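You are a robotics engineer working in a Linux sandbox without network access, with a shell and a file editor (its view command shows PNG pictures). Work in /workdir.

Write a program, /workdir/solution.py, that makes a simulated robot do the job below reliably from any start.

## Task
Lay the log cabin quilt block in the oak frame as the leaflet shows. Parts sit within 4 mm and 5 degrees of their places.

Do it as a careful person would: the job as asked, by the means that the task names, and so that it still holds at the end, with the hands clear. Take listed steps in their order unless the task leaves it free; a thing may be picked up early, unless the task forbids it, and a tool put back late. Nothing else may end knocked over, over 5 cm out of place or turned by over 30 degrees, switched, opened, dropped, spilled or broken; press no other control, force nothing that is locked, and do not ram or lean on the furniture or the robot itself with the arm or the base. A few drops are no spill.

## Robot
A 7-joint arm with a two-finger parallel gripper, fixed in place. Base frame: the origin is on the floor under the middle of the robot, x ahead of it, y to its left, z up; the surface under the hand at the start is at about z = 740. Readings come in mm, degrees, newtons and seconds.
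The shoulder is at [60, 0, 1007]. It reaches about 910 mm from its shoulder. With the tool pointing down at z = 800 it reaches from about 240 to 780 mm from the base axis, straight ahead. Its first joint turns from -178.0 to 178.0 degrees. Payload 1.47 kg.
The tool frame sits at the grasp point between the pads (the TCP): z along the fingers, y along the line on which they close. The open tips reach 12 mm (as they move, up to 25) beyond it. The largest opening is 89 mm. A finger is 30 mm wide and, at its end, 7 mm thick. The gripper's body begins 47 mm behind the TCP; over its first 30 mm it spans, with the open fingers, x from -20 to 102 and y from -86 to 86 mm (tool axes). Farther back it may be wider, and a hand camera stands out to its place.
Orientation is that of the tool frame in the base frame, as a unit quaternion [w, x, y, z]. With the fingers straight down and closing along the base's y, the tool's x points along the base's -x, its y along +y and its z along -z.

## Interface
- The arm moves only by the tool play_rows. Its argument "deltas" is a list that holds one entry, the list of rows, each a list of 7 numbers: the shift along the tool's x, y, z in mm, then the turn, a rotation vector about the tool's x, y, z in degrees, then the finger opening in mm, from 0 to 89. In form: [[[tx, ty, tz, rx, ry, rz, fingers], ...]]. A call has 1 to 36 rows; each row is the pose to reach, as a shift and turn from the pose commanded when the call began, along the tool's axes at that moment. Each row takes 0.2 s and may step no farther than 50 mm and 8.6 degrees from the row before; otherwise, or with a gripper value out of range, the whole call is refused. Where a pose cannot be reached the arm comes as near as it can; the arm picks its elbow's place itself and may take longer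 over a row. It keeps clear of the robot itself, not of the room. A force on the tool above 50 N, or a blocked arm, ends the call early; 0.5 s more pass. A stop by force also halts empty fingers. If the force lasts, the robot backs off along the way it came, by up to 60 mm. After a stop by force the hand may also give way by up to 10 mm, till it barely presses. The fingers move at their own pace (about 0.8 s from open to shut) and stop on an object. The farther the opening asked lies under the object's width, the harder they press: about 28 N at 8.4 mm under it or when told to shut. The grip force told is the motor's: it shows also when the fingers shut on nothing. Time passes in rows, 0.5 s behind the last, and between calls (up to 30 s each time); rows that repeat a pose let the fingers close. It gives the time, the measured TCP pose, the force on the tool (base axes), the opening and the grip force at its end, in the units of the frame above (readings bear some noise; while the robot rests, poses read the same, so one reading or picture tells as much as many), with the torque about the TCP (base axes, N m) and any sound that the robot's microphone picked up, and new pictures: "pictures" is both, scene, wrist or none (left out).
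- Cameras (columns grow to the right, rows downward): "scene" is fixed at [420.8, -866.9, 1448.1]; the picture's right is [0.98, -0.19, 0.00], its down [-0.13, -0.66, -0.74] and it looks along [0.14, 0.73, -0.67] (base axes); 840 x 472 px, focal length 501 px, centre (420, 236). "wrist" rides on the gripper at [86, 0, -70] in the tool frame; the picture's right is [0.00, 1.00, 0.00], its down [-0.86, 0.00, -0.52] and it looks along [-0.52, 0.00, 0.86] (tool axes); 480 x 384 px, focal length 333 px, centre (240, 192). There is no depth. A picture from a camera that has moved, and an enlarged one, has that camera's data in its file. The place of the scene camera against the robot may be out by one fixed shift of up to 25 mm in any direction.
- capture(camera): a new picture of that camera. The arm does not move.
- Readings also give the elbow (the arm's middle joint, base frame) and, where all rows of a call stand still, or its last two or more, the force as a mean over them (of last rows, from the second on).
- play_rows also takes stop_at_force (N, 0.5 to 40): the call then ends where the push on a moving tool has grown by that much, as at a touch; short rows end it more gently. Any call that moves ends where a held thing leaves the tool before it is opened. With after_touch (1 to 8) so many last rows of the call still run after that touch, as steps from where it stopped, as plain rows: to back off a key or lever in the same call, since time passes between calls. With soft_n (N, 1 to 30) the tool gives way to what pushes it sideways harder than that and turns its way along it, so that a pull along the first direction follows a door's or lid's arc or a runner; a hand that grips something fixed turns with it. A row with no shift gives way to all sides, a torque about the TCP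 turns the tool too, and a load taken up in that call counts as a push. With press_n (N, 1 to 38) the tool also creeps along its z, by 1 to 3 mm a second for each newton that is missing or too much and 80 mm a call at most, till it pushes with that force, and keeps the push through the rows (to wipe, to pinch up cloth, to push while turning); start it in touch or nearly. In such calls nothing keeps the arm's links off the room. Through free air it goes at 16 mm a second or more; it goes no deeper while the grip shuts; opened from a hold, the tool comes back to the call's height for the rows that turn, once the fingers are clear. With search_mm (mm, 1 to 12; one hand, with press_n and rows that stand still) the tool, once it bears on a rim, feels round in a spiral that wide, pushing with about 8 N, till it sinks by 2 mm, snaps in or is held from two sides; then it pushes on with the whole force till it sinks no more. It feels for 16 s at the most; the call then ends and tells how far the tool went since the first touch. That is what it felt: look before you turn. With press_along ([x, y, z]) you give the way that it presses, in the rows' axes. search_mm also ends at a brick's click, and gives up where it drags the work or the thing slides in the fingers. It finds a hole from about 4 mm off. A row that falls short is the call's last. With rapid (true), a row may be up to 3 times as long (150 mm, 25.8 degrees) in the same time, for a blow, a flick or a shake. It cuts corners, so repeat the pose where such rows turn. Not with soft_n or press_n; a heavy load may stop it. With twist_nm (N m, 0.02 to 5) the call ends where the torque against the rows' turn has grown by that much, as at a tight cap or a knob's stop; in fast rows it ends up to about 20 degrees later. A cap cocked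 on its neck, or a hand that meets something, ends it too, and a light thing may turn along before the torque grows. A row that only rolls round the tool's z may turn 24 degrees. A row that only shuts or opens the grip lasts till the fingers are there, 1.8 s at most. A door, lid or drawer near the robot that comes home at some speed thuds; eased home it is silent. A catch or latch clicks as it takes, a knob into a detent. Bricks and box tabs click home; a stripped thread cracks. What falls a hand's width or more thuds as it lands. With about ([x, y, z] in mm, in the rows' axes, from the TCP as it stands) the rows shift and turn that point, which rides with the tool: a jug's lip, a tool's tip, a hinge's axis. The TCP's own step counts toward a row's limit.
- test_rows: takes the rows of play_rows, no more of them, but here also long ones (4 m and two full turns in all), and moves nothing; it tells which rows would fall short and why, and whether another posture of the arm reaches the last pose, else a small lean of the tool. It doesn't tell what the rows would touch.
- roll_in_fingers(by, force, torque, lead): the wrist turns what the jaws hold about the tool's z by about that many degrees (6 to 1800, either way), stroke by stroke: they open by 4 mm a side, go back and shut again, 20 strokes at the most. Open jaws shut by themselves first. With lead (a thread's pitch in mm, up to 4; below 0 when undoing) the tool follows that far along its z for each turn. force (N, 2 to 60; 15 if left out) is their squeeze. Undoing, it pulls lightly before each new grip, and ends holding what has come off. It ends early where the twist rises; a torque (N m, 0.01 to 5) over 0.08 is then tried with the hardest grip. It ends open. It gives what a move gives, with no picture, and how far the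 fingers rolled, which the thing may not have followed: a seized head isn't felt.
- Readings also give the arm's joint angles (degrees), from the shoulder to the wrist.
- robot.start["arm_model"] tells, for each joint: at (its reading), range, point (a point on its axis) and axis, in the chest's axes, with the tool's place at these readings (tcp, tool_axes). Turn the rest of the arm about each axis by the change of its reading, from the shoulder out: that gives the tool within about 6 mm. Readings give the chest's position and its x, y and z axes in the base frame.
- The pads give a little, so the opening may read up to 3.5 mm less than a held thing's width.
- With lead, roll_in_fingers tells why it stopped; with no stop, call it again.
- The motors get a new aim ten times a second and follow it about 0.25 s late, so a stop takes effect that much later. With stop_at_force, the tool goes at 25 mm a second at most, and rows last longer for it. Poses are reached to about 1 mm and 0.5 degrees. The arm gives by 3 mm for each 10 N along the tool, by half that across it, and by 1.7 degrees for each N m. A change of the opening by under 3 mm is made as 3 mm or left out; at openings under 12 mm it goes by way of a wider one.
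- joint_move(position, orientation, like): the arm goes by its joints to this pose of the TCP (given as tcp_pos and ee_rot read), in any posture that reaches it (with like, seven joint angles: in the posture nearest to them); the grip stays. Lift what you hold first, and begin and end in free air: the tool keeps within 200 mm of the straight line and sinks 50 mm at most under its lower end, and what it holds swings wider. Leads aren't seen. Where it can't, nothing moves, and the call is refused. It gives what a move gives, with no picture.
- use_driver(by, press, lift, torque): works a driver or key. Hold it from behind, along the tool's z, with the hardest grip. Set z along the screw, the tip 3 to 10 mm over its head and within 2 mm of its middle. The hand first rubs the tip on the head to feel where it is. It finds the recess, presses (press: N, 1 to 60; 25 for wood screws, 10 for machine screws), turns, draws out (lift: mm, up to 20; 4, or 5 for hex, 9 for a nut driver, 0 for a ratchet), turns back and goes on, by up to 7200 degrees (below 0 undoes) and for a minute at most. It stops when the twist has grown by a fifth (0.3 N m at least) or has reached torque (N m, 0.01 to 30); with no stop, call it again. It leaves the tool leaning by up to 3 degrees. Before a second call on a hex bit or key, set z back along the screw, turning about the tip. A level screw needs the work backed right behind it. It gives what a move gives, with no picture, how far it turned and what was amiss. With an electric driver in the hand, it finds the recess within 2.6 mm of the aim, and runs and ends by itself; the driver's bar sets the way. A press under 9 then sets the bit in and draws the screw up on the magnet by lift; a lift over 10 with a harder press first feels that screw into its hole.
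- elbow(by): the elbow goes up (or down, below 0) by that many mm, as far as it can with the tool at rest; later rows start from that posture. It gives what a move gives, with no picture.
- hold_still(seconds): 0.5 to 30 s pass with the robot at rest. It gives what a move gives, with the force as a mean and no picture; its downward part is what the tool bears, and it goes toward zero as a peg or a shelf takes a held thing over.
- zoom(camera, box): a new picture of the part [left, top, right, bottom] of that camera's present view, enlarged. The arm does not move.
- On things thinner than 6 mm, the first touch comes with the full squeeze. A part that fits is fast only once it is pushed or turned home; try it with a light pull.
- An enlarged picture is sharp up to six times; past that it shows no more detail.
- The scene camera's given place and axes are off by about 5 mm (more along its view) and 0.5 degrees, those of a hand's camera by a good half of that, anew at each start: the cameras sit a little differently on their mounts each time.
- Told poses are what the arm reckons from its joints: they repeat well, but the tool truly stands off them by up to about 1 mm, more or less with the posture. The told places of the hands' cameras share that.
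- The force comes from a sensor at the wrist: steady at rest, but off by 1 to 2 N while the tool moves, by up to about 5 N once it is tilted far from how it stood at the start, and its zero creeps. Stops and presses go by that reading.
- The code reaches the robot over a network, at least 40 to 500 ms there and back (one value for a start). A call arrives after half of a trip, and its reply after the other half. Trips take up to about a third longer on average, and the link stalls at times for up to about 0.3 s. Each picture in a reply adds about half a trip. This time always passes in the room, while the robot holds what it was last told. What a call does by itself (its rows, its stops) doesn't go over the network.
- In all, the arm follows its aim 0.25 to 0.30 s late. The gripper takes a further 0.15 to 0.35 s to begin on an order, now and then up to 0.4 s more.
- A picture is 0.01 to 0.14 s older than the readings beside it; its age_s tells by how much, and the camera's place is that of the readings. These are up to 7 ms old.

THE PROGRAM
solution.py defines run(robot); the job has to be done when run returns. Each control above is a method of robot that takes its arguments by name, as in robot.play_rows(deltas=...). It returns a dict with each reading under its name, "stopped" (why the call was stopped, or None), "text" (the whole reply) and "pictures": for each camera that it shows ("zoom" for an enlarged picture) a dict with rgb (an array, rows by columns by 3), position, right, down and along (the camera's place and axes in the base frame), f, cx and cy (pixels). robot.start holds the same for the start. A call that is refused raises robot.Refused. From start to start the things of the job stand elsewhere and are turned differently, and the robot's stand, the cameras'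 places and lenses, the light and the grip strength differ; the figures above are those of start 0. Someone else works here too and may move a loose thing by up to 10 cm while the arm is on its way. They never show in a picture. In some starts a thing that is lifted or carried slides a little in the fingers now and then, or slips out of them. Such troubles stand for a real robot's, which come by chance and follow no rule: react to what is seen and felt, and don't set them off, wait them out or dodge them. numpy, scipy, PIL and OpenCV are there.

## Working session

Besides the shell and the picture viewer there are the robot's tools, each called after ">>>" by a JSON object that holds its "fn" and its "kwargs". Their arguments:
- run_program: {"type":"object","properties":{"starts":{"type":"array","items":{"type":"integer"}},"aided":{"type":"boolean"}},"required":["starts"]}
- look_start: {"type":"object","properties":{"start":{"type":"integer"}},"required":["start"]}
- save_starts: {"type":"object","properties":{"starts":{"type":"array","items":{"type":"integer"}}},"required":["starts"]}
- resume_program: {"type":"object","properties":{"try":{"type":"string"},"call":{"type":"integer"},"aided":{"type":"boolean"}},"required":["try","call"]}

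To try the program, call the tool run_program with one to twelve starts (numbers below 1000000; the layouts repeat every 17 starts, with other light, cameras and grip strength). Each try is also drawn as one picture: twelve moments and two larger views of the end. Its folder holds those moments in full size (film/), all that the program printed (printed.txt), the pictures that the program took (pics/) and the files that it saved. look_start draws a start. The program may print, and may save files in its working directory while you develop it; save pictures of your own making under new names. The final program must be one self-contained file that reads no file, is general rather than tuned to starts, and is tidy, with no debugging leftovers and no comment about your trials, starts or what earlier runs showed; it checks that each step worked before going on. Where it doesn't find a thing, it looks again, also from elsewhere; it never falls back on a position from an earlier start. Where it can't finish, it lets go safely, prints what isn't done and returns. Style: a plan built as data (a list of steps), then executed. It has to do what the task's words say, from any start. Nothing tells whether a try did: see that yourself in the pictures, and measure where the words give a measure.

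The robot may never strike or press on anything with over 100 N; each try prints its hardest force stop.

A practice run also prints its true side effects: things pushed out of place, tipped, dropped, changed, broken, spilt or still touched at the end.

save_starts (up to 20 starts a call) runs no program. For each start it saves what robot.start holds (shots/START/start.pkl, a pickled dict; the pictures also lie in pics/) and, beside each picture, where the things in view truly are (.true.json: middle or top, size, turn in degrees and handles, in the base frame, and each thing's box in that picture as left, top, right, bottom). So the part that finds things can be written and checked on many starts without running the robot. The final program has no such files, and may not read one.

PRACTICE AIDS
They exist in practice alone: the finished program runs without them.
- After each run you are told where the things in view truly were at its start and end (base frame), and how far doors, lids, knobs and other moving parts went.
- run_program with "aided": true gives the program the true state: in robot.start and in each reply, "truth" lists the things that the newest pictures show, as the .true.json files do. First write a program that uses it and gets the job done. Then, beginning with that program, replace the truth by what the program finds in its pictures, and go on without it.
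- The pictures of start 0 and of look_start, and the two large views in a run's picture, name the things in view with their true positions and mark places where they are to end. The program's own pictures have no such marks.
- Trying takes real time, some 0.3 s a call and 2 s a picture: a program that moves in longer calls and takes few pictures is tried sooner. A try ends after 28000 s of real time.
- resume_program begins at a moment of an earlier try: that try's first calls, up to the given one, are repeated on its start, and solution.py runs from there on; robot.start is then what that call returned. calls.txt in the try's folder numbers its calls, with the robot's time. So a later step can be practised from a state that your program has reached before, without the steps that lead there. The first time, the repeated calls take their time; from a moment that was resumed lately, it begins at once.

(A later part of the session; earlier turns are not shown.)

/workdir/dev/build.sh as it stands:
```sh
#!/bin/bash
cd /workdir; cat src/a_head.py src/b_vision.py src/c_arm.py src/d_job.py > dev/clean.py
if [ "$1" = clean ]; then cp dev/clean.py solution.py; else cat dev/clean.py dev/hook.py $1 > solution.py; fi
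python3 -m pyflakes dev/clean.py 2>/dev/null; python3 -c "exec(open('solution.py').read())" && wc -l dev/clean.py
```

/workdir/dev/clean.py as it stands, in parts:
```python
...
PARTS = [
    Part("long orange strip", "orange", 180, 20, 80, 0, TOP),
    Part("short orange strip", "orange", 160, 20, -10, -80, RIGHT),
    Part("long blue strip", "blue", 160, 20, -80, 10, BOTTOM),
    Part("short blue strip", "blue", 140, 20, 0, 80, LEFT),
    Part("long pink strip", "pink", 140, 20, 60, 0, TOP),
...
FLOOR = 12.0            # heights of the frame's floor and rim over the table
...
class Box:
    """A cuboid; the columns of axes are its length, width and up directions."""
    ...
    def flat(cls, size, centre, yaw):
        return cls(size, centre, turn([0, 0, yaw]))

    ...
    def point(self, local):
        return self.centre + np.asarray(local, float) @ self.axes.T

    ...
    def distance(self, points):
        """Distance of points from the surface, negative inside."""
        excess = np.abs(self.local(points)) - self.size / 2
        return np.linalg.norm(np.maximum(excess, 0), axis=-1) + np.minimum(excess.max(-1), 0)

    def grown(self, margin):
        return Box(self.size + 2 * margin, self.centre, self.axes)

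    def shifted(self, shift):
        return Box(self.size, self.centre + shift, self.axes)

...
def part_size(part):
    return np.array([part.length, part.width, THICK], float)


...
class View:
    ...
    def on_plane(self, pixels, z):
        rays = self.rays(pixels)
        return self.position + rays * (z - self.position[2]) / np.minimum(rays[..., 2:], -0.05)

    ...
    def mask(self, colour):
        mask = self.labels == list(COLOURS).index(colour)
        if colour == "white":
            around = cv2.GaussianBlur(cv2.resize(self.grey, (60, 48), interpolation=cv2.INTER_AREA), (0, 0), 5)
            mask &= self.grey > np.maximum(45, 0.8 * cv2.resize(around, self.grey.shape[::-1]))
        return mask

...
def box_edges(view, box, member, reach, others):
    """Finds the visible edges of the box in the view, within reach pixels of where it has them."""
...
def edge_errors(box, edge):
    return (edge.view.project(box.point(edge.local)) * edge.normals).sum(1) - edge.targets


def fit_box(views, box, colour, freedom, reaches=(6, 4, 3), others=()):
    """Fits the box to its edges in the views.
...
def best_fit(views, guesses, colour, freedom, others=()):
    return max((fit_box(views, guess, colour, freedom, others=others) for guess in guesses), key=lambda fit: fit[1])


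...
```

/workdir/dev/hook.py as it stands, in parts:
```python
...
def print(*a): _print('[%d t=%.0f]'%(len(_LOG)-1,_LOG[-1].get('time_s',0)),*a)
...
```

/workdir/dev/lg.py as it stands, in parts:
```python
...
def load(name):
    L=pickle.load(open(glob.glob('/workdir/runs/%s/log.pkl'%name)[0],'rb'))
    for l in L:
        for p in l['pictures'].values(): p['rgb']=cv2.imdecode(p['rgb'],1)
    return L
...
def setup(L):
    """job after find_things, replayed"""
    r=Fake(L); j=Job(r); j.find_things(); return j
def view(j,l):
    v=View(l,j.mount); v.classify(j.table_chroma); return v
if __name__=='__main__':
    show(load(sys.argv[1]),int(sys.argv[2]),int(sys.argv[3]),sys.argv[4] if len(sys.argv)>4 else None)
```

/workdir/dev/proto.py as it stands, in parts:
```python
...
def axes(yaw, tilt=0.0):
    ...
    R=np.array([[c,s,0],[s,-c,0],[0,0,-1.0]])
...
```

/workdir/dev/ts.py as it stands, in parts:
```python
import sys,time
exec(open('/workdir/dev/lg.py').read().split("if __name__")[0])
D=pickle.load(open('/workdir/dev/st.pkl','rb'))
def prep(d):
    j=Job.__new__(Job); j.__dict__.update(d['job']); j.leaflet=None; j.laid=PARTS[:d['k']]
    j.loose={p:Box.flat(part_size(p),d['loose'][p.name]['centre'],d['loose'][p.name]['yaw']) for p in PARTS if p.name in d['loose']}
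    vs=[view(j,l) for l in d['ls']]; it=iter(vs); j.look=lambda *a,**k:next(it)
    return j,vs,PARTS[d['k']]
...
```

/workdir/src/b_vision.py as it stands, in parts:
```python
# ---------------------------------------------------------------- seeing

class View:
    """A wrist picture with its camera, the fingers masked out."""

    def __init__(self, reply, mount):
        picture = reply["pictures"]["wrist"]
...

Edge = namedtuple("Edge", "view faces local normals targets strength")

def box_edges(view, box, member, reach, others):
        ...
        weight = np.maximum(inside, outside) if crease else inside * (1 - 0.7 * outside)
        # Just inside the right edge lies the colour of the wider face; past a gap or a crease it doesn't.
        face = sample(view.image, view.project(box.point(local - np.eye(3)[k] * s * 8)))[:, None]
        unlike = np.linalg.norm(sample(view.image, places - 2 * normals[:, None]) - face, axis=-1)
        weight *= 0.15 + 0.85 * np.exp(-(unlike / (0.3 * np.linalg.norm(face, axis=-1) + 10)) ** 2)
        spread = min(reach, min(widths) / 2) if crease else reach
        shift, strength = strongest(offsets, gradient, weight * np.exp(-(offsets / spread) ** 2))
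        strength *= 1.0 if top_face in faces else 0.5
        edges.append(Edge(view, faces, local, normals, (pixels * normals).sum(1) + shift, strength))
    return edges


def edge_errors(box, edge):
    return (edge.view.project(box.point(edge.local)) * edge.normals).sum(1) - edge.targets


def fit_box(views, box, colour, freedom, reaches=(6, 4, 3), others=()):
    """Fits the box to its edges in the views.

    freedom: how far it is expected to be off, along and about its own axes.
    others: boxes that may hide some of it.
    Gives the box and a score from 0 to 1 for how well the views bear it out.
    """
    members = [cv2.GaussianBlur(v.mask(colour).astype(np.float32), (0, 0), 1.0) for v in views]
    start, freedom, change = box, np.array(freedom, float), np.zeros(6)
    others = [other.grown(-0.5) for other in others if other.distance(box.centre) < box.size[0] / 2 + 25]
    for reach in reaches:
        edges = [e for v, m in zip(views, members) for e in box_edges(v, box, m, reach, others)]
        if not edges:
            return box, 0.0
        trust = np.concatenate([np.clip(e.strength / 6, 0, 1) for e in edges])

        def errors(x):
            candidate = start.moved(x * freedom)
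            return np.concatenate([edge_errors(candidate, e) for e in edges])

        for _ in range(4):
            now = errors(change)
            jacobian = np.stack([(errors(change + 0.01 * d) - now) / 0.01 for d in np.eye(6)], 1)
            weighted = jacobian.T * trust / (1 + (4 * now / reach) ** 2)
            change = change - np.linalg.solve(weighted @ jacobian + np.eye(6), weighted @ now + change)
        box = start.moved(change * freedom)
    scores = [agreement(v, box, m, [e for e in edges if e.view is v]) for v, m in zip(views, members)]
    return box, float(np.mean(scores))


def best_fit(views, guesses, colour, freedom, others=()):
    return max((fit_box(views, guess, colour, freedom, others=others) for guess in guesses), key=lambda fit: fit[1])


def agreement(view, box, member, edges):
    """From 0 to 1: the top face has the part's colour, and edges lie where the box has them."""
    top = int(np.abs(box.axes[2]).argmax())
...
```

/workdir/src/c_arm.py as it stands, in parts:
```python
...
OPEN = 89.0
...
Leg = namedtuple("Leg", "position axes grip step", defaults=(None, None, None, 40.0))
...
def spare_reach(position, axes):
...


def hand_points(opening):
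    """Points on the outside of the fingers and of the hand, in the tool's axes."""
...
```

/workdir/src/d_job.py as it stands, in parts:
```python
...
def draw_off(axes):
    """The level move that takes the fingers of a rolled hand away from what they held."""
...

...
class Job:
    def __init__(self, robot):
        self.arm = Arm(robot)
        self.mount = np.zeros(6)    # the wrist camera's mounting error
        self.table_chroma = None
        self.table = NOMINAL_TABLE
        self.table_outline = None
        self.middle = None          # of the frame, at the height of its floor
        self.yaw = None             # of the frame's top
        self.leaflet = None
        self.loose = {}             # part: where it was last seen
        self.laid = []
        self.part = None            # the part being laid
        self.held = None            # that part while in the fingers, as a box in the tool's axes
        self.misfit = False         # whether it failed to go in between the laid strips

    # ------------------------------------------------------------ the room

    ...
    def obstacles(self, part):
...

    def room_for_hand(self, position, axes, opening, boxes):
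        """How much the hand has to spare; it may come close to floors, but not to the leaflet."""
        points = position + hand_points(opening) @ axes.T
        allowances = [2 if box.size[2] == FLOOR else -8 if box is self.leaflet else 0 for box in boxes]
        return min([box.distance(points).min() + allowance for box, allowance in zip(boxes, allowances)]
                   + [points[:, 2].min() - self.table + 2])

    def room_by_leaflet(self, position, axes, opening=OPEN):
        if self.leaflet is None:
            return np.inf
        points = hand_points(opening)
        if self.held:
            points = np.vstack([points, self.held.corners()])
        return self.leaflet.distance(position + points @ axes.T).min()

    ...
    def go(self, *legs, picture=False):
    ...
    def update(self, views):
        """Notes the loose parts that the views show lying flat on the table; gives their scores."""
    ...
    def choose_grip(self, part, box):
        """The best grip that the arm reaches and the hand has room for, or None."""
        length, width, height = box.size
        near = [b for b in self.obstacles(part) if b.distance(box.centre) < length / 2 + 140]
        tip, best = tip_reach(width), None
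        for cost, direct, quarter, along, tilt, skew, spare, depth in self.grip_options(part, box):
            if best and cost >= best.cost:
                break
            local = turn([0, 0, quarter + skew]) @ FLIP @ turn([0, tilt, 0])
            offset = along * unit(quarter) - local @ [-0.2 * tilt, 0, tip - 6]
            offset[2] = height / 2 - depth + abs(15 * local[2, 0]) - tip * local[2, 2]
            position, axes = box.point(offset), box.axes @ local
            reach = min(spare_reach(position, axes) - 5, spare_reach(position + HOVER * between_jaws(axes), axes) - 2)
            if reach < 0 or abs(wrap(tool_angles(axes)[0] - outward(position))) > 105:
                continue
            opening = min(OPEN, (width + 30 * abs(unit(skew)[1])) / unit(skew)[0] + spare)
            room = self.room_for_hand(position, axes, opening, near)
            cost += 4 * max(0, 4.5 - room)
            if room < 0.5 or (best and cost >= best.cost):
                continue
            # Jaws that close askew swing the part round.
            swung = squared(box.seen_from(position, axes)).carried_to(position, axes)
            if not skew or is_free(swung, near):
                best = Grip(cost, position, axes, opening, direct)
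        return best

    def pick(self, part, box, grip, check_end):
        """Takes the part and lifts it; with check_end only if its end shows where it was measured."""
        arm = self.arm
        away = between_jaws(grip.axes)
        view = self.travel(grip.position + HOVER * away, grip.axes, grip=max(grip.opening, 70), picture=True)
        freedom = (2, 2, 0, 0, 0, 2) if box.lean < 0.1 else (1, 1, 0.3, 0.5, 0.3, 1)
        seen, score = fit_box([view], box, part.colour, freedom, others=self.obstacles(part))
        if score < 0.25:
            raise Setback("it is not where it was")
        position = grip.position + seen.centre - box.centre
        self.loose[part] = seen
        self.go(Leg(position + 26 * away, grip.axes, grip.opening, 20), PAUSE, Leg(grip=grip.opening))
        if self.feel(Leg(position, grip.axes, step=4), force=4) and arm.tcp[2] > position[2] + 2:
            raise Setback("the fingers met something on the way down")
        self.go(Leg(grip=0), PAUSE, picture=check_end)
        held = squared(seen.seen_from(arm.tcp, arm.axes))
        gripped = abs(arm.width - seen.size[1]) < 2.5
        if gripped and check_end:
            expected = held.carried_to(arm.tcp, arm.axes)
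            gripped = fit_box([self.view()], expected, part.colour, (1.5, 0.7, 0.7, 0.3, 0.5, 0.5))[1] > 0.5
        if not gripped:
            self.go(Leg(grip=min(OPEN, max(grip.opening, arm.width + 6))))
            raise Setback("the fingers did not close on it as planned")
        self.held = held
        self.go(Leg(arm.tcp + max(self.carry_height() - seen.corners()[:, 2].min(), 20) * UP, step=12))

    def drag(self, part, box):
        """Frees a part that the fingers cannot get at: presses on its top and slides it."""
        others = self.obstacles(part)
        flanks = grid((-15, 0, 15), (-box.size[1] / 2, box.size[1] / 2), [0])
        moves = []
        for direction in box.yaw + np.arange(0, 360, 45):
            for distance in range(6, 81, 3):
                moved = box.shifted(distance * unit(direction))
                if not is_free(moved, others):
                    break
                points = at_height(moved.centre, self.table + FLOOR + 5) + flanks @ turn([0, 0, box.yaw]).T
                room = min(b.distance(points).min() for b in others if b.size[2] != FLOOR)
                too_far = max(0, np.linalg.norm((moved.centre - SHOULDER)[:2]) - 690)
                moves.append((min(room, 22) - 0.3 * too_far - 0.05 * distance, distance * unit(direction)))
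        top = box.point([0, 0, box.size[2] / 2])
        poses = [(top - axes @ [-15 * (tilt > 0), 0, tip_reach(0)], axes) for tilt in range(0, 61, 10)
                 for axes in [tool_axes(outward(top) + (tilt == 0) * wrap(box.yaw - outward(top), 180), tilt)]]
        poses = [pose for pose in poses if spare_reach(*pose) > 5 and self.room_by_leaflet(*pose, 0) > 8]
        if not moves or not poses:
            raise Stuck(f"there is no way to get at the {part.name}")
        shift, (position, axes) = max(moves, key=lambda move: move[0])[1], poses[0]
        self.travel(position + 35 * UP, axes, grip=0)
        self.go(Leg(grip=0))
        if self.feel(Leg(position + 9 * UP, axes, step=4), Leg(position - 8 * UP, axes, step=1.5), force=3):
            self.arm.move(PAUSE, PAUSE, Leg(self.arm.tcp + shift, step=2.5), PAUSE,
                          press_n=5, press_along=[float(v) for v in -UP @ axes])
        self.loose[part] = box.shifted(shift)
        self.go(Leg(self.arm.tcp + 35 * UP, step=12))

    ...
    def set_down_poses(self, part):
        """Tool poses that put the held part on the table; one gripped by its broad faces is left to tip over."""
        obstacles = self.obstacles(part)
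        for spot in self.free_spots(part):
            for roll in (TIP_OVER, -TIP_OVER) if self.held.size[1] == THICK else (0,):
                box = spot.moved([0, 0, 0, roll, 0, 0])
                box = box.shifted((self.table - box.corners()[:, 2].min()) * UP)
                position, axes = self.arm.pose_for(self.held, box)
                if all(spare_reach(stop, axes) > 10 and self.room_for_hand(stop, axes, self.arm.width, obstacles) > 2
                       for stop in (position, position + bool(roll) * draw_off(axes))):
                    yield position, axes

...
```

View /tmp/a.png

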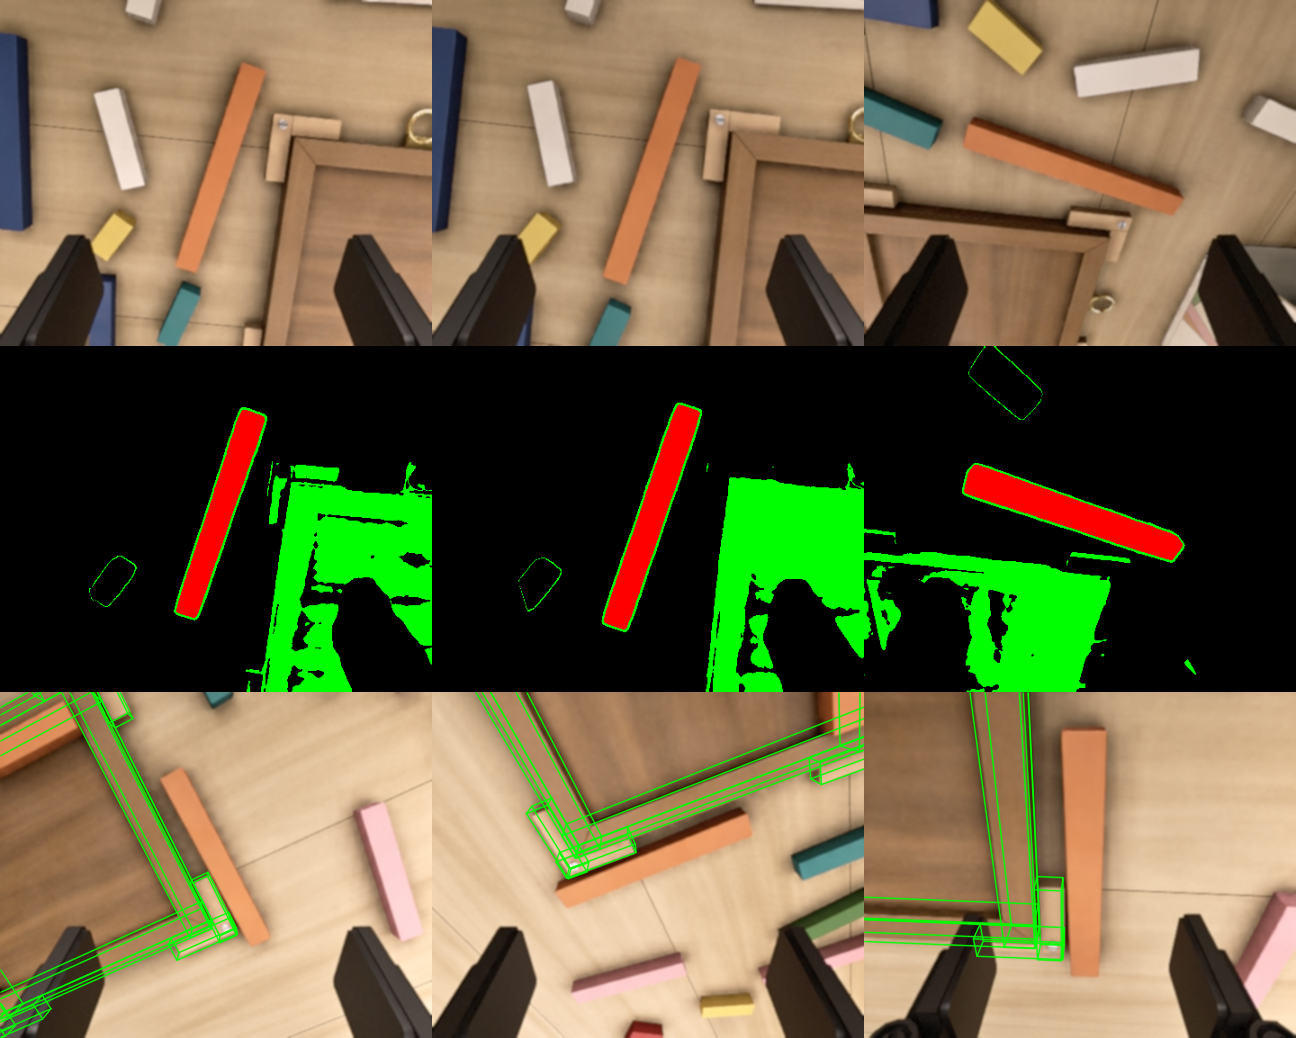

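```bash
cd /workdir; cat > dev/v10.py <<'E'
exec(open('/workdir/dev/lg.py').read().split("if __name__")[0])
L=load('018_start10'); j=setup(L); part=PARTS[0]
T=Box.flat(part_size(part),[703,68,748.3],-13)
ims=[]
for i in (12,13,14,15,16):
    v=view(j,L[i]); b,s=fit_box([v],T,'orange',(2,2,0,0,0,2)); m=cv2.GaussianBlur(v.mask('orange').astype('f4'),(0,0),1)
    print(i,round(s,2),b.centre.round(1),[(e.faces,round(float(np.median(edge_errors(b,e))),1),round(float(np.median(e.strength)))) for e in box_edges(v,b,m,5,[])])
    b2,s2=fit_box([v],T,'orange',(2,2,4,0,0,2)); print('   free z',b2.centre.round(1),round(s2,2))
vs=[view(j,L[i]) for i in (13,14,15,16)]
b,s=fit_box(vs,T,'orange',(8,5,6,20,8,6)); print(b.centre,b.lean,s)
print(L[12]['pictures']['wrist']['f'])
import glob
for n in sorted(glob.glob('runs/01[3458]_*')):
    try: M=load(n[5:]); k=setup(M); print(n[5:],k.mount.round(1),round(k.table,1),round(M[1]['pictures']['wrist']['f']) if M[1]['pictures'] else '')
    except BaseException as e: print(n,type(e))
E
python3 dev/v10.py
```

```text
12 0.37 [701.8  69.3 748.3] [([(1, -1), (2, 1)], 0.1, 27), ([(1, 1), (2, 1)], 0.0, 39), ([(0, -1), (2, 1)], 1.8, 24), ([(0, 1), (2, 1)], 0.2, 22)]
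   free z [701.9  69.1 746. ] 1.0
13 0.36 [703.4  68.8 748.3] [([(1, -1), (2, 1)], 0.2, 28), ([(1, 1), (2, 1)], 0.2, 35), ([(0, -1), (2, 1)], 0.2, 27), ([(0, 1), (2, 1)], 2.8, 10)]
   free z [702.6  68.9 745.6] 1.0
14 0.34 [703.9  68.9 748.3] [([(1, -1), (2, 1)], -0.2, 13), ([(1, 1), (2, -1)], 0.0, 4), ([(1, 1), (2, 1)], -0.2, 39), ([(0, -1), (2, 1)], 0.0, 25), ([(0, 1), (2, 1)], 2.8, 10), ([(0, -1), (1, 1)], 0.0, 9), ([(0, 1), (1, 1)], 1.8, 2)]
   free z [703.3  67.6 745.7] 0.99
15 0.96 [701.8  69.7 748.3] [([(1, -1), (2, 1)], 0.2, 19), ([(1, 1), (2, 1)], 0.2, 32), ([(0, -1), (2, 1)], 1.2, 37), ([(0, 1), (2, 1)], 0.2, 27), ([(0, -1), (1, 1)], 1.8, 2), ([(0, 1), (1, 1)], -0.8, 1)]
   free z [701.5  69.5 746.9] 0.99
16 0.54 [702.2  69.6 748.3] [([(1, -1), (2, -1)], 0.0, 7), ([(1, -1), (2, 1)], -0.5, 40), ([(1, 1), (2, 1)], -0.2, 19), ([(0, -1), (2, 1)], 2.0, 16), ([(0, 1), (2, 1)], 0.2, 12), ([(0, -1), (1, -1)], 2.0, 6), ([(0, 1), (1, -1)], 0.5, 7)]
   free z [702.9  70.5 746.5] 1.0
[703.73961096  69.15880028 748.41893809] 1.0644587825514515 0.4465253595262766
333.2
013_start0 [ 2.4  1.6  0.9 -0.2 -0.1 -0.2] 740.1 
013_start6 [ 2.8  0.6  0.1 -0.4 -0.   0.4] 740.0 
014_start1 [ 0.5  1.7  1.6  0.2  0.1 -0.5] 739.6 
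014_start2 [ 0.5  0.4 -1.4 -0.1  0.1 -0.1] 740.0 
014_start3 [ 1.4  1.4 -1.9 -0.   0.3  0.4] 740.1 
014_start4 [-0.2 -1.5  1.3  0.2 -0.1 -0.4] 740.1 
014_start5 [ 1.6  1.1  3.5 -0.   0.3 -0. ] 740.3 
014_start7 [ 0.6 -0.8 -5.2  0.1 -0.1  0.3] 740.1 
015_start11 [-0.2  3.2 -1.5  0.2  0.1 -0.4] 740.0 
015_start13 [-1.3 -3.2 -3.7  0.2  0.  -0. ] 740.0 
015_start15 [-3.2 -1.9 -1.4 -0.   0.1  0.1] 739.8 
015_start2 [-0.2  0.1 -1.2 -0.2  0.2 -0.1] 740.3 
015_start4 [ 0.5 -2.1  1.3  0.1 -0.2 -0.3] 740.0 
015_start9 [-0.9 -2.6  0.1 -0.  -0.6 -0.2] 740.2 
018_start10 [-0.5 -1.2  5.9 -0.1 -0.3  0.4] 740.3 
018_start15 [-3.5 -2.4 -2.9 -0.1  0.2 -0.1] 739.9 
018_start16 [ 2.1 -1.3 -4.3  0.1  0.2  0. ] 740.2 
018_start2 [-0.2  0.1 -1.2 -0.2  0.2 -0.1] 740.2 
018_start4 [ 0.2 -2.1  1.4  0.1 -0.1 -0.1] 740.0 
018_start9 [-1.2 -3.1 -1.2 -0.1 -0.5 -0. ] 740.2 
```

```bash
cd /workdir; python3 - <<'E'
s=open('src/b_vision.py').read()
s=s.replace('''        edges.append(Edge(view, faces, local, normals, (pixels * normals).sum(1) + shift, strength))''','''        edges.append(Edge(view, faces, local / box.size, normals, (pixels * normals).sum(1) + shift, strength))''')
s=s.replace('''Edge = namedtuple("Edge", "view faces local normals targets strength")''','''# An edge's points are given as shares of its box's size.
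Edge = namedtuple("Edge", "view faces points normals targets strength")''')
s=s.replace("box.point(edge.local))","box.point(edge.points * box.size))")
old=s[s.index("    start, freedom, change = box, np.array(freedom, float), np.zeros(6)"):s.index("def best_fit")]
s=s.replace(old,'''    others = [other.grown(-0.5) for other in others if other.distance(box.centre) < box.size[0] / 2 + 25]
    start, change = box, np.zeros(7)

    def changed(x):
        moved = start.moved(x[:6] * freedom)
        return Box(start.size * (1 + SCALE_ERROR * math.tanh(0.4 * x[6])), moved.centre, moved.axes)

    def errors(x):
        candidate = changed(x)
        return np.concatenate([edge_errors(candidate, e) for e in edges])

    for reach in reaches:
        edges = [e for v, m in zip(views, members) for e in box_edges(v, box, m, reach, others)]
        if not edges:
            return start, 0.0
        trust = np.concatenate([np.clip(e.strength / 6, 0, 1) for e in edges])
        for _ in range(4):
            now = errors(change)
            jacobian = np.stack([(errors(change + 0.01 * d) - now) / 0.01 for d in np.eye(7)], 1)
            weighted = jacobian.T * trust / (1 + (4 * now / reach) ** 2)
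            change = change - np.linalg.solve(weighted @ jacobian + np.eye(7), weighted @ now + change)
        box = changed(change)
    scores = [agreement(v, box, m, [e for e in edges if e.view is v]) for v, m in zip(views, members)]
    return Box(start.size, box.centre, box.axes), float(np.mean(scores))


''')
s=s.replace('''# ---------------------------------------------------------------- seeing

''','''# ---------------------------------------------------------------- seeing

SCALE_ERROR = 0.018     # things may look larger or smaller by this share, as the camera's place is inexact


''')
open('src/b_vision.py','w').write(s)

s=open('src/d_job.py').read()
s=s.replace('''        self.misfit = False         # whether it failed to go in between the laid strips
''','''        self.misfit = False         # whether it failed to go in between the laid strips
        self.failed_grips = []      # where the fingers failed to take it
''')
old=s[s.index("    def room_for_hand("):s.index("    def room_by_leaflet")]
s=s.replace(old,'''    def room_for_hand(self, position, axes, opening, boxes):
        """What the hand has to spare from each box and the table; it may come close to floors, not to the leaflet."""
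        points = position + hand_points(opening) @ axes.T
        allowances = [2 if box.size[2] == FLOOR else -8 if box is self.leaflet else 0 for box in boxes]
        return np.array([box.distance(points).min() + allowance for box, allowance in zip(boxes, allowances)]
                        + [points[:, 2].min() - self.table + 2])

''')
s=s.replace('''            cost += 4 * max(0, 4.5 - room)
            if room < 0.5 or (best and cost >= best.cost):
''','''            cost += 4 * np.maximum(0, 4.5 - room).sum()
            if room.min() < 0.5 or (best and cost >= best.cost):
''')
s=s.replace('''            opening = min(OPEN, (width + 30''','''            if any(np.linalg.norm(position - failed) < 10 for failed in self.failed_grips):
                continue
            opening = min(OPEN, (width + 30''')
s=s.replace('''                if all(spare_reach(stop, axes) > 10 and self.room_for_hand(stop, axes, self.arm.width, obstacles) > 2
                       for stop in (position, position + bool(roll) * draw_off(axes))):''','''                if all(spare_reach(stop, axes) > 10
                       and self.room_for_hand(stop, axes, self.arm.width, obstacles).min() > 2
                       for stop in (position, position + bool(roll) * draw_off(axes))):''')
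s=s.replace('''        self.loose[part] = seen
        self.go(Leg(position + 26''','''        self.loose[part] = seen
        self.failed_grips.append(position)
        self.go(Leg(position + 26''')
s=s.replace('''        self.held = held
        self.go(Leg(arm.tcp + max(''','''        self.held, self.failed_grips = held, []
        self.go(Leg(arm.tcp + max(''')
s=s.replace('''        self.loose[part] = box.shifted(shift)
''','''        self.loose[part], self.failed_grips = box.shifted(shift), []
''')
open('src/d_job.py','w').write(s)
E
dev/build.sh; python3 dev/v10.py 2>&1 | head -12 | cut -c1-200; cat dev/tc.py
```

```text
1401 dev/clean.py
12 1.0 [702.4  69.1 748.3] [([(1, -1), (2, 1)], 0.2, 27), ([(1, 1), (2, 1)], 0.0, 38), ([(0, -1), (2, 1)], 1.0, 26), ([(0, 1), (2, 1)], 1.2, 20)]
   free z [702.   69.1 746.5] 1.0
13 1.0 [702.5  69.  748.3] [([(1, -1), (2, 1)], 0.2, 28), ([(1, 1), (2, 1)], 0.2, 35), ([(0, -1), (2, 1)], 1.5, 25), ([(0, 1), (2, 1)], 1.5, 13)]
   free z [702.5  68.9 746.1] 1.0
14 0.99 [702.9  69.1 748.3] [([(1, -1), (2, 1)], 0.0, 14), ([(1, 1), (2, -1)], 0.0, 4), ([(1, 1), (2, 1)], -0.2, 38), ([(0, -1), (2, 1)], 1.8, 21), ([(0, 1), (2, 1)], 1.5, 12), ([(0, -1), (1, 1)], 1.8
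   free z [703.2  67.8 746. ] 0.99
15 0.99 [702.3  69.6 748.3] [([(1, -1), (2, 1)], 0.2, 19), ([(1, 1), (2, 1)], 0.2, 31), ([(0, -1), (2, 1)], 0.8, 38), ([(0, 1), (2, 1)], 1.2, 25), ([(0, -1), (1, 1)], -0.2, 2), ([(0, 1), (1, 1)], 0.5,
   free z [701.7  69.5 747.3] 0.99
16 1.0 [702.8  69.5 748.3] [([(1, -1), (2, -1)], 0.2, 8), ([(1, -1), (2, 1)], -0.5, 40), ([(1, 1), (2, 1)], -0.2, 19), ([(0, -1), (2, 1)], 1.2, 17), ([(0, 1), (2, 1)], 1.2, 11), ([(0, -1), (1, -1)], 1
   free z [702.8  70.1 747.3] 1.0
[702.83217119  69.3113939  748.55949437] 0.8382661304245976 0.9953247606754303
333.2
# confirm views: fit scores and offsets
import sys
exec(open('/workdir/dev/lg.py').read().split("if __name__")[0])
if sys.argv[1]=='old': exec(open('/tmp/old_clean.py').read())
for name in sys.argv[2:]:
    L=load(name); j=setup(L); j.loose={}; out=[]
    idx=[i for i,l in enumerate(L) if l['pictures'] and l['stack'][-4:-2]==['confirm','look']]
    for k,part in enumerate(PARTS):
        if 2*k+1>=len(idx): break
        j.laid=PARTS[:k]; vs=[view(j,L[i]) for i in idx[2*k:2*k+2]]; place=j.place(part)
        box,score=best_fit(vs,[place.moved([a,0,0,0,0,0]) for a in (0,-1.5,1.5)],part.colour,(1.5,1.5,2,1,2,1.5),j.obstacles(part))
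        out.append('%.2f/%.1f/%.1f'%(score,np.linalg.norm(box.corners()-place.corners(),axis=1).max(),box.lean))
    print(name,*out)
    idx=[i for i,l in enumerate(L) if l['pictures'] and 'check_block' in l['stack']]
    if idx:
        j.laid=PARTS[:]; vs=[view(j,L[i]) for i in idx]; out=[]
        for part in PARTS:
            place=j.place(part)
            box,score=best_fit(vs,[place.moved([a,0,0,0,0,0]) for a in (0,-1.5,1.5)],part.colour,(1.5,1.5,2,1,2,1.5),j.obstacles(part))
            out.append('%.2f/%.1f/%.1f'%(score,np.linalg.norm(box.corners()-place.corners(),axis=1).max(),box.lean))
        print('  final',*out)
```

```bash
cd /workdir; sed -i "s/j=Job.__new__(Job); j.__dict__.update(d\['job'\]);/j=Job.__new__(Job); j.__dict__.update(d['job']); j.failed_grips=[];/" dev/ts.py; (python3 dev/ts.py > /tmp/ts.txt 2>&1 &); cat > dev/tl.py <<'E'
# single-view scores at the first look of locate, and final check scores
import sys
exec(open('/workdir/dev/lg.py').read().split("if __name__")[0])
for name in sys.argv[1:]:
    L=load(name); j=setup(L); S=[]; E=[]
    for i,l in enumerate(L):
        if l['pictures'] and l['stack'][-4:-2]==['locate','look'] and l.get('truth'):
            v=view(j,l); c=v.on_plane(v.middle,j.table+16)
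            t=min(l['truth'],key=lambda t:np.linalg.norm(np.array(t['centre'])-c))
            part=[p for p in PARTS if p.name==t['name']]
            if not part or t['centre'][2]>748.5 or np.linalg.norm(np.array(t['centre'])-c)>40: continue
            part=part[0]; j.laid=PARTS[:PARTS.index(part)]; j.loose={}
            s=j.update([v]).get(part,0); S.append(s)
            if s: E.append(np.linalg.norm(j.loose[part].centre-t['centre']))
    idx=[i for i,l in enumerate(L) if l['pictures'] and 'check_block' in l['stack']]; out=[]
    if idx:
        j.laid=PARTS[:]; j.loose={}; vs=[view(j,L[i]) for i in idx]
        for part in PARTS:
            place=j.place(part)
            box,score=best_fit(vs,[place.moved([a,0,0,0,0,0]) for a in (0,-1.5,1.5)],part.colour,(1.5,1.5,2,1,2,1.5),j.obstacles(part))
            out.append((score,np.linalg.norm(box.centre-place.centre)))
    print(name,len(S),np.sort(S)[:4].round(2),'err max %.1f'%max(E or [0]),'final',*( [np.sort(np.array(out)[:,0])[:3].round(2),np.array(out)[:,1].max().round(1)] if out else []))
E
python3 dev/tl.py 013_start0 013_start6 014_start{1,2,3,4,5,7} 015_start{11,13} 018_start{2,4,9,10,15,16}; cat /tmp/ts.txt
```

```text
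013_start0 20 [0.91 1.   1.   1.  ] err max 1.4 final [0.98 0.99 0.99] 2.9
013_start6 21 [1. 1. 1. 1.] err max 1.5 final
014_start1 8 [0.91 1.   1.   1.  ] err max 1.3 final
014_start2 27 [0.97 0.97 1.   1.  ] err max 1.6 final
014_start3 30 [0.82 0.93 0.97 0.97] err max 1.8 final
014_start4 29 [0.95 1.   1.   1.  ] err max 1.9 final [0.97 0.98 0.98] 1.6
014_start5 30 [0.64 0.82 0.82 0.92] err max 1.6 final [0.94 0.98 0.98] 1.6
014_start7 29 [0.91 1.   1.   1.  ] err max 1.8 final [0.9  0.98 0.98] 2.2
015_start11 29 [1. 1. 1. 1.] err max 1.7 final [0.73 0.97 0.98] 2.0
015_start13 34 [0.9  0.91 0.99 1.  ] err max 1.7 final [0.95 0.98 0.98] 2.5
018_start2 27 [0.97 1.   1.   1.  ] err max 1.8 final [0.82 0.98 0.99] 2.0
018_start4 26 [0.95 1.   1.   1.  ] err max 2.3 final [0.89 0.98 0.98] 1.7
018_start9 28 [1. 1. 1. 1.] err max 1.9 final [0.97 0.98 0.99] 2.0
018_start10 21 [0.99 0.99 0.99 1.  ] err max 1.9 final
018_start15 31 [0.94 1.   1.   1.  ] err max 2.1 final [0.98 0.99 0.99] 2.0
018_start16 30 [0.   0.91 0.99 1.  ] err max 1.7 final [0.84 0.98 0.99] 2.4
```

```bash
cd /workdir; sleep 20; cat /tmp/ts.txt; pgrep -fa ts.py; grep -n "failed_grips\|SCALE_ERROR" src/*.py | cut -c1-140
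```

```text
18 014_start2 232 long pink strip [624.0, -121.0, 769.0] [99 99 99  8] None
50 014_start3 356 long green strip [658.0, -116.0, 770.0] [99 99 99 10] None
113 median [1.  0.  0.2 7. ] p90 [ 1.5  0.5  0.6 90. ] s/each 1.3
src/b_vision.py:3:SCALE_ERROR = 0.018     # things may look larger or smaller by this share, as the camera's place is inexact
src/b_vision.py:189:        return Box(start.size * (1 + SCALE_ERROR * math.tanh(0.4 * x[6])), moved.centre, moved.axes)
src/d_job.py:47:        self.failed_grips = []      # where the fingers failed to take it
src/d_job.py:320:            if any(np.linalg.norm(position - failed) < 10 for failed in self.failed_grips):
src/d_job.py:344:        self.failed_grips.append(position)
src/d_job.py:357:        self.held, self.failed_grips = held, []
src/d_job.py:386:        self.loose[part], self.failed_grips = box.shifted(shift), []
```

```bash
cd /workdir; dev/build.sh; cp -r src dev/src_v2; tail -3 solution.py
```

```text
1401 dev/clean.py
    try: _run(_Proxy(robot))
    except Exception: _print(_tb.format_exc())
    finally: _pk.dump(_LOG,open('log.pkl','wb'))
```

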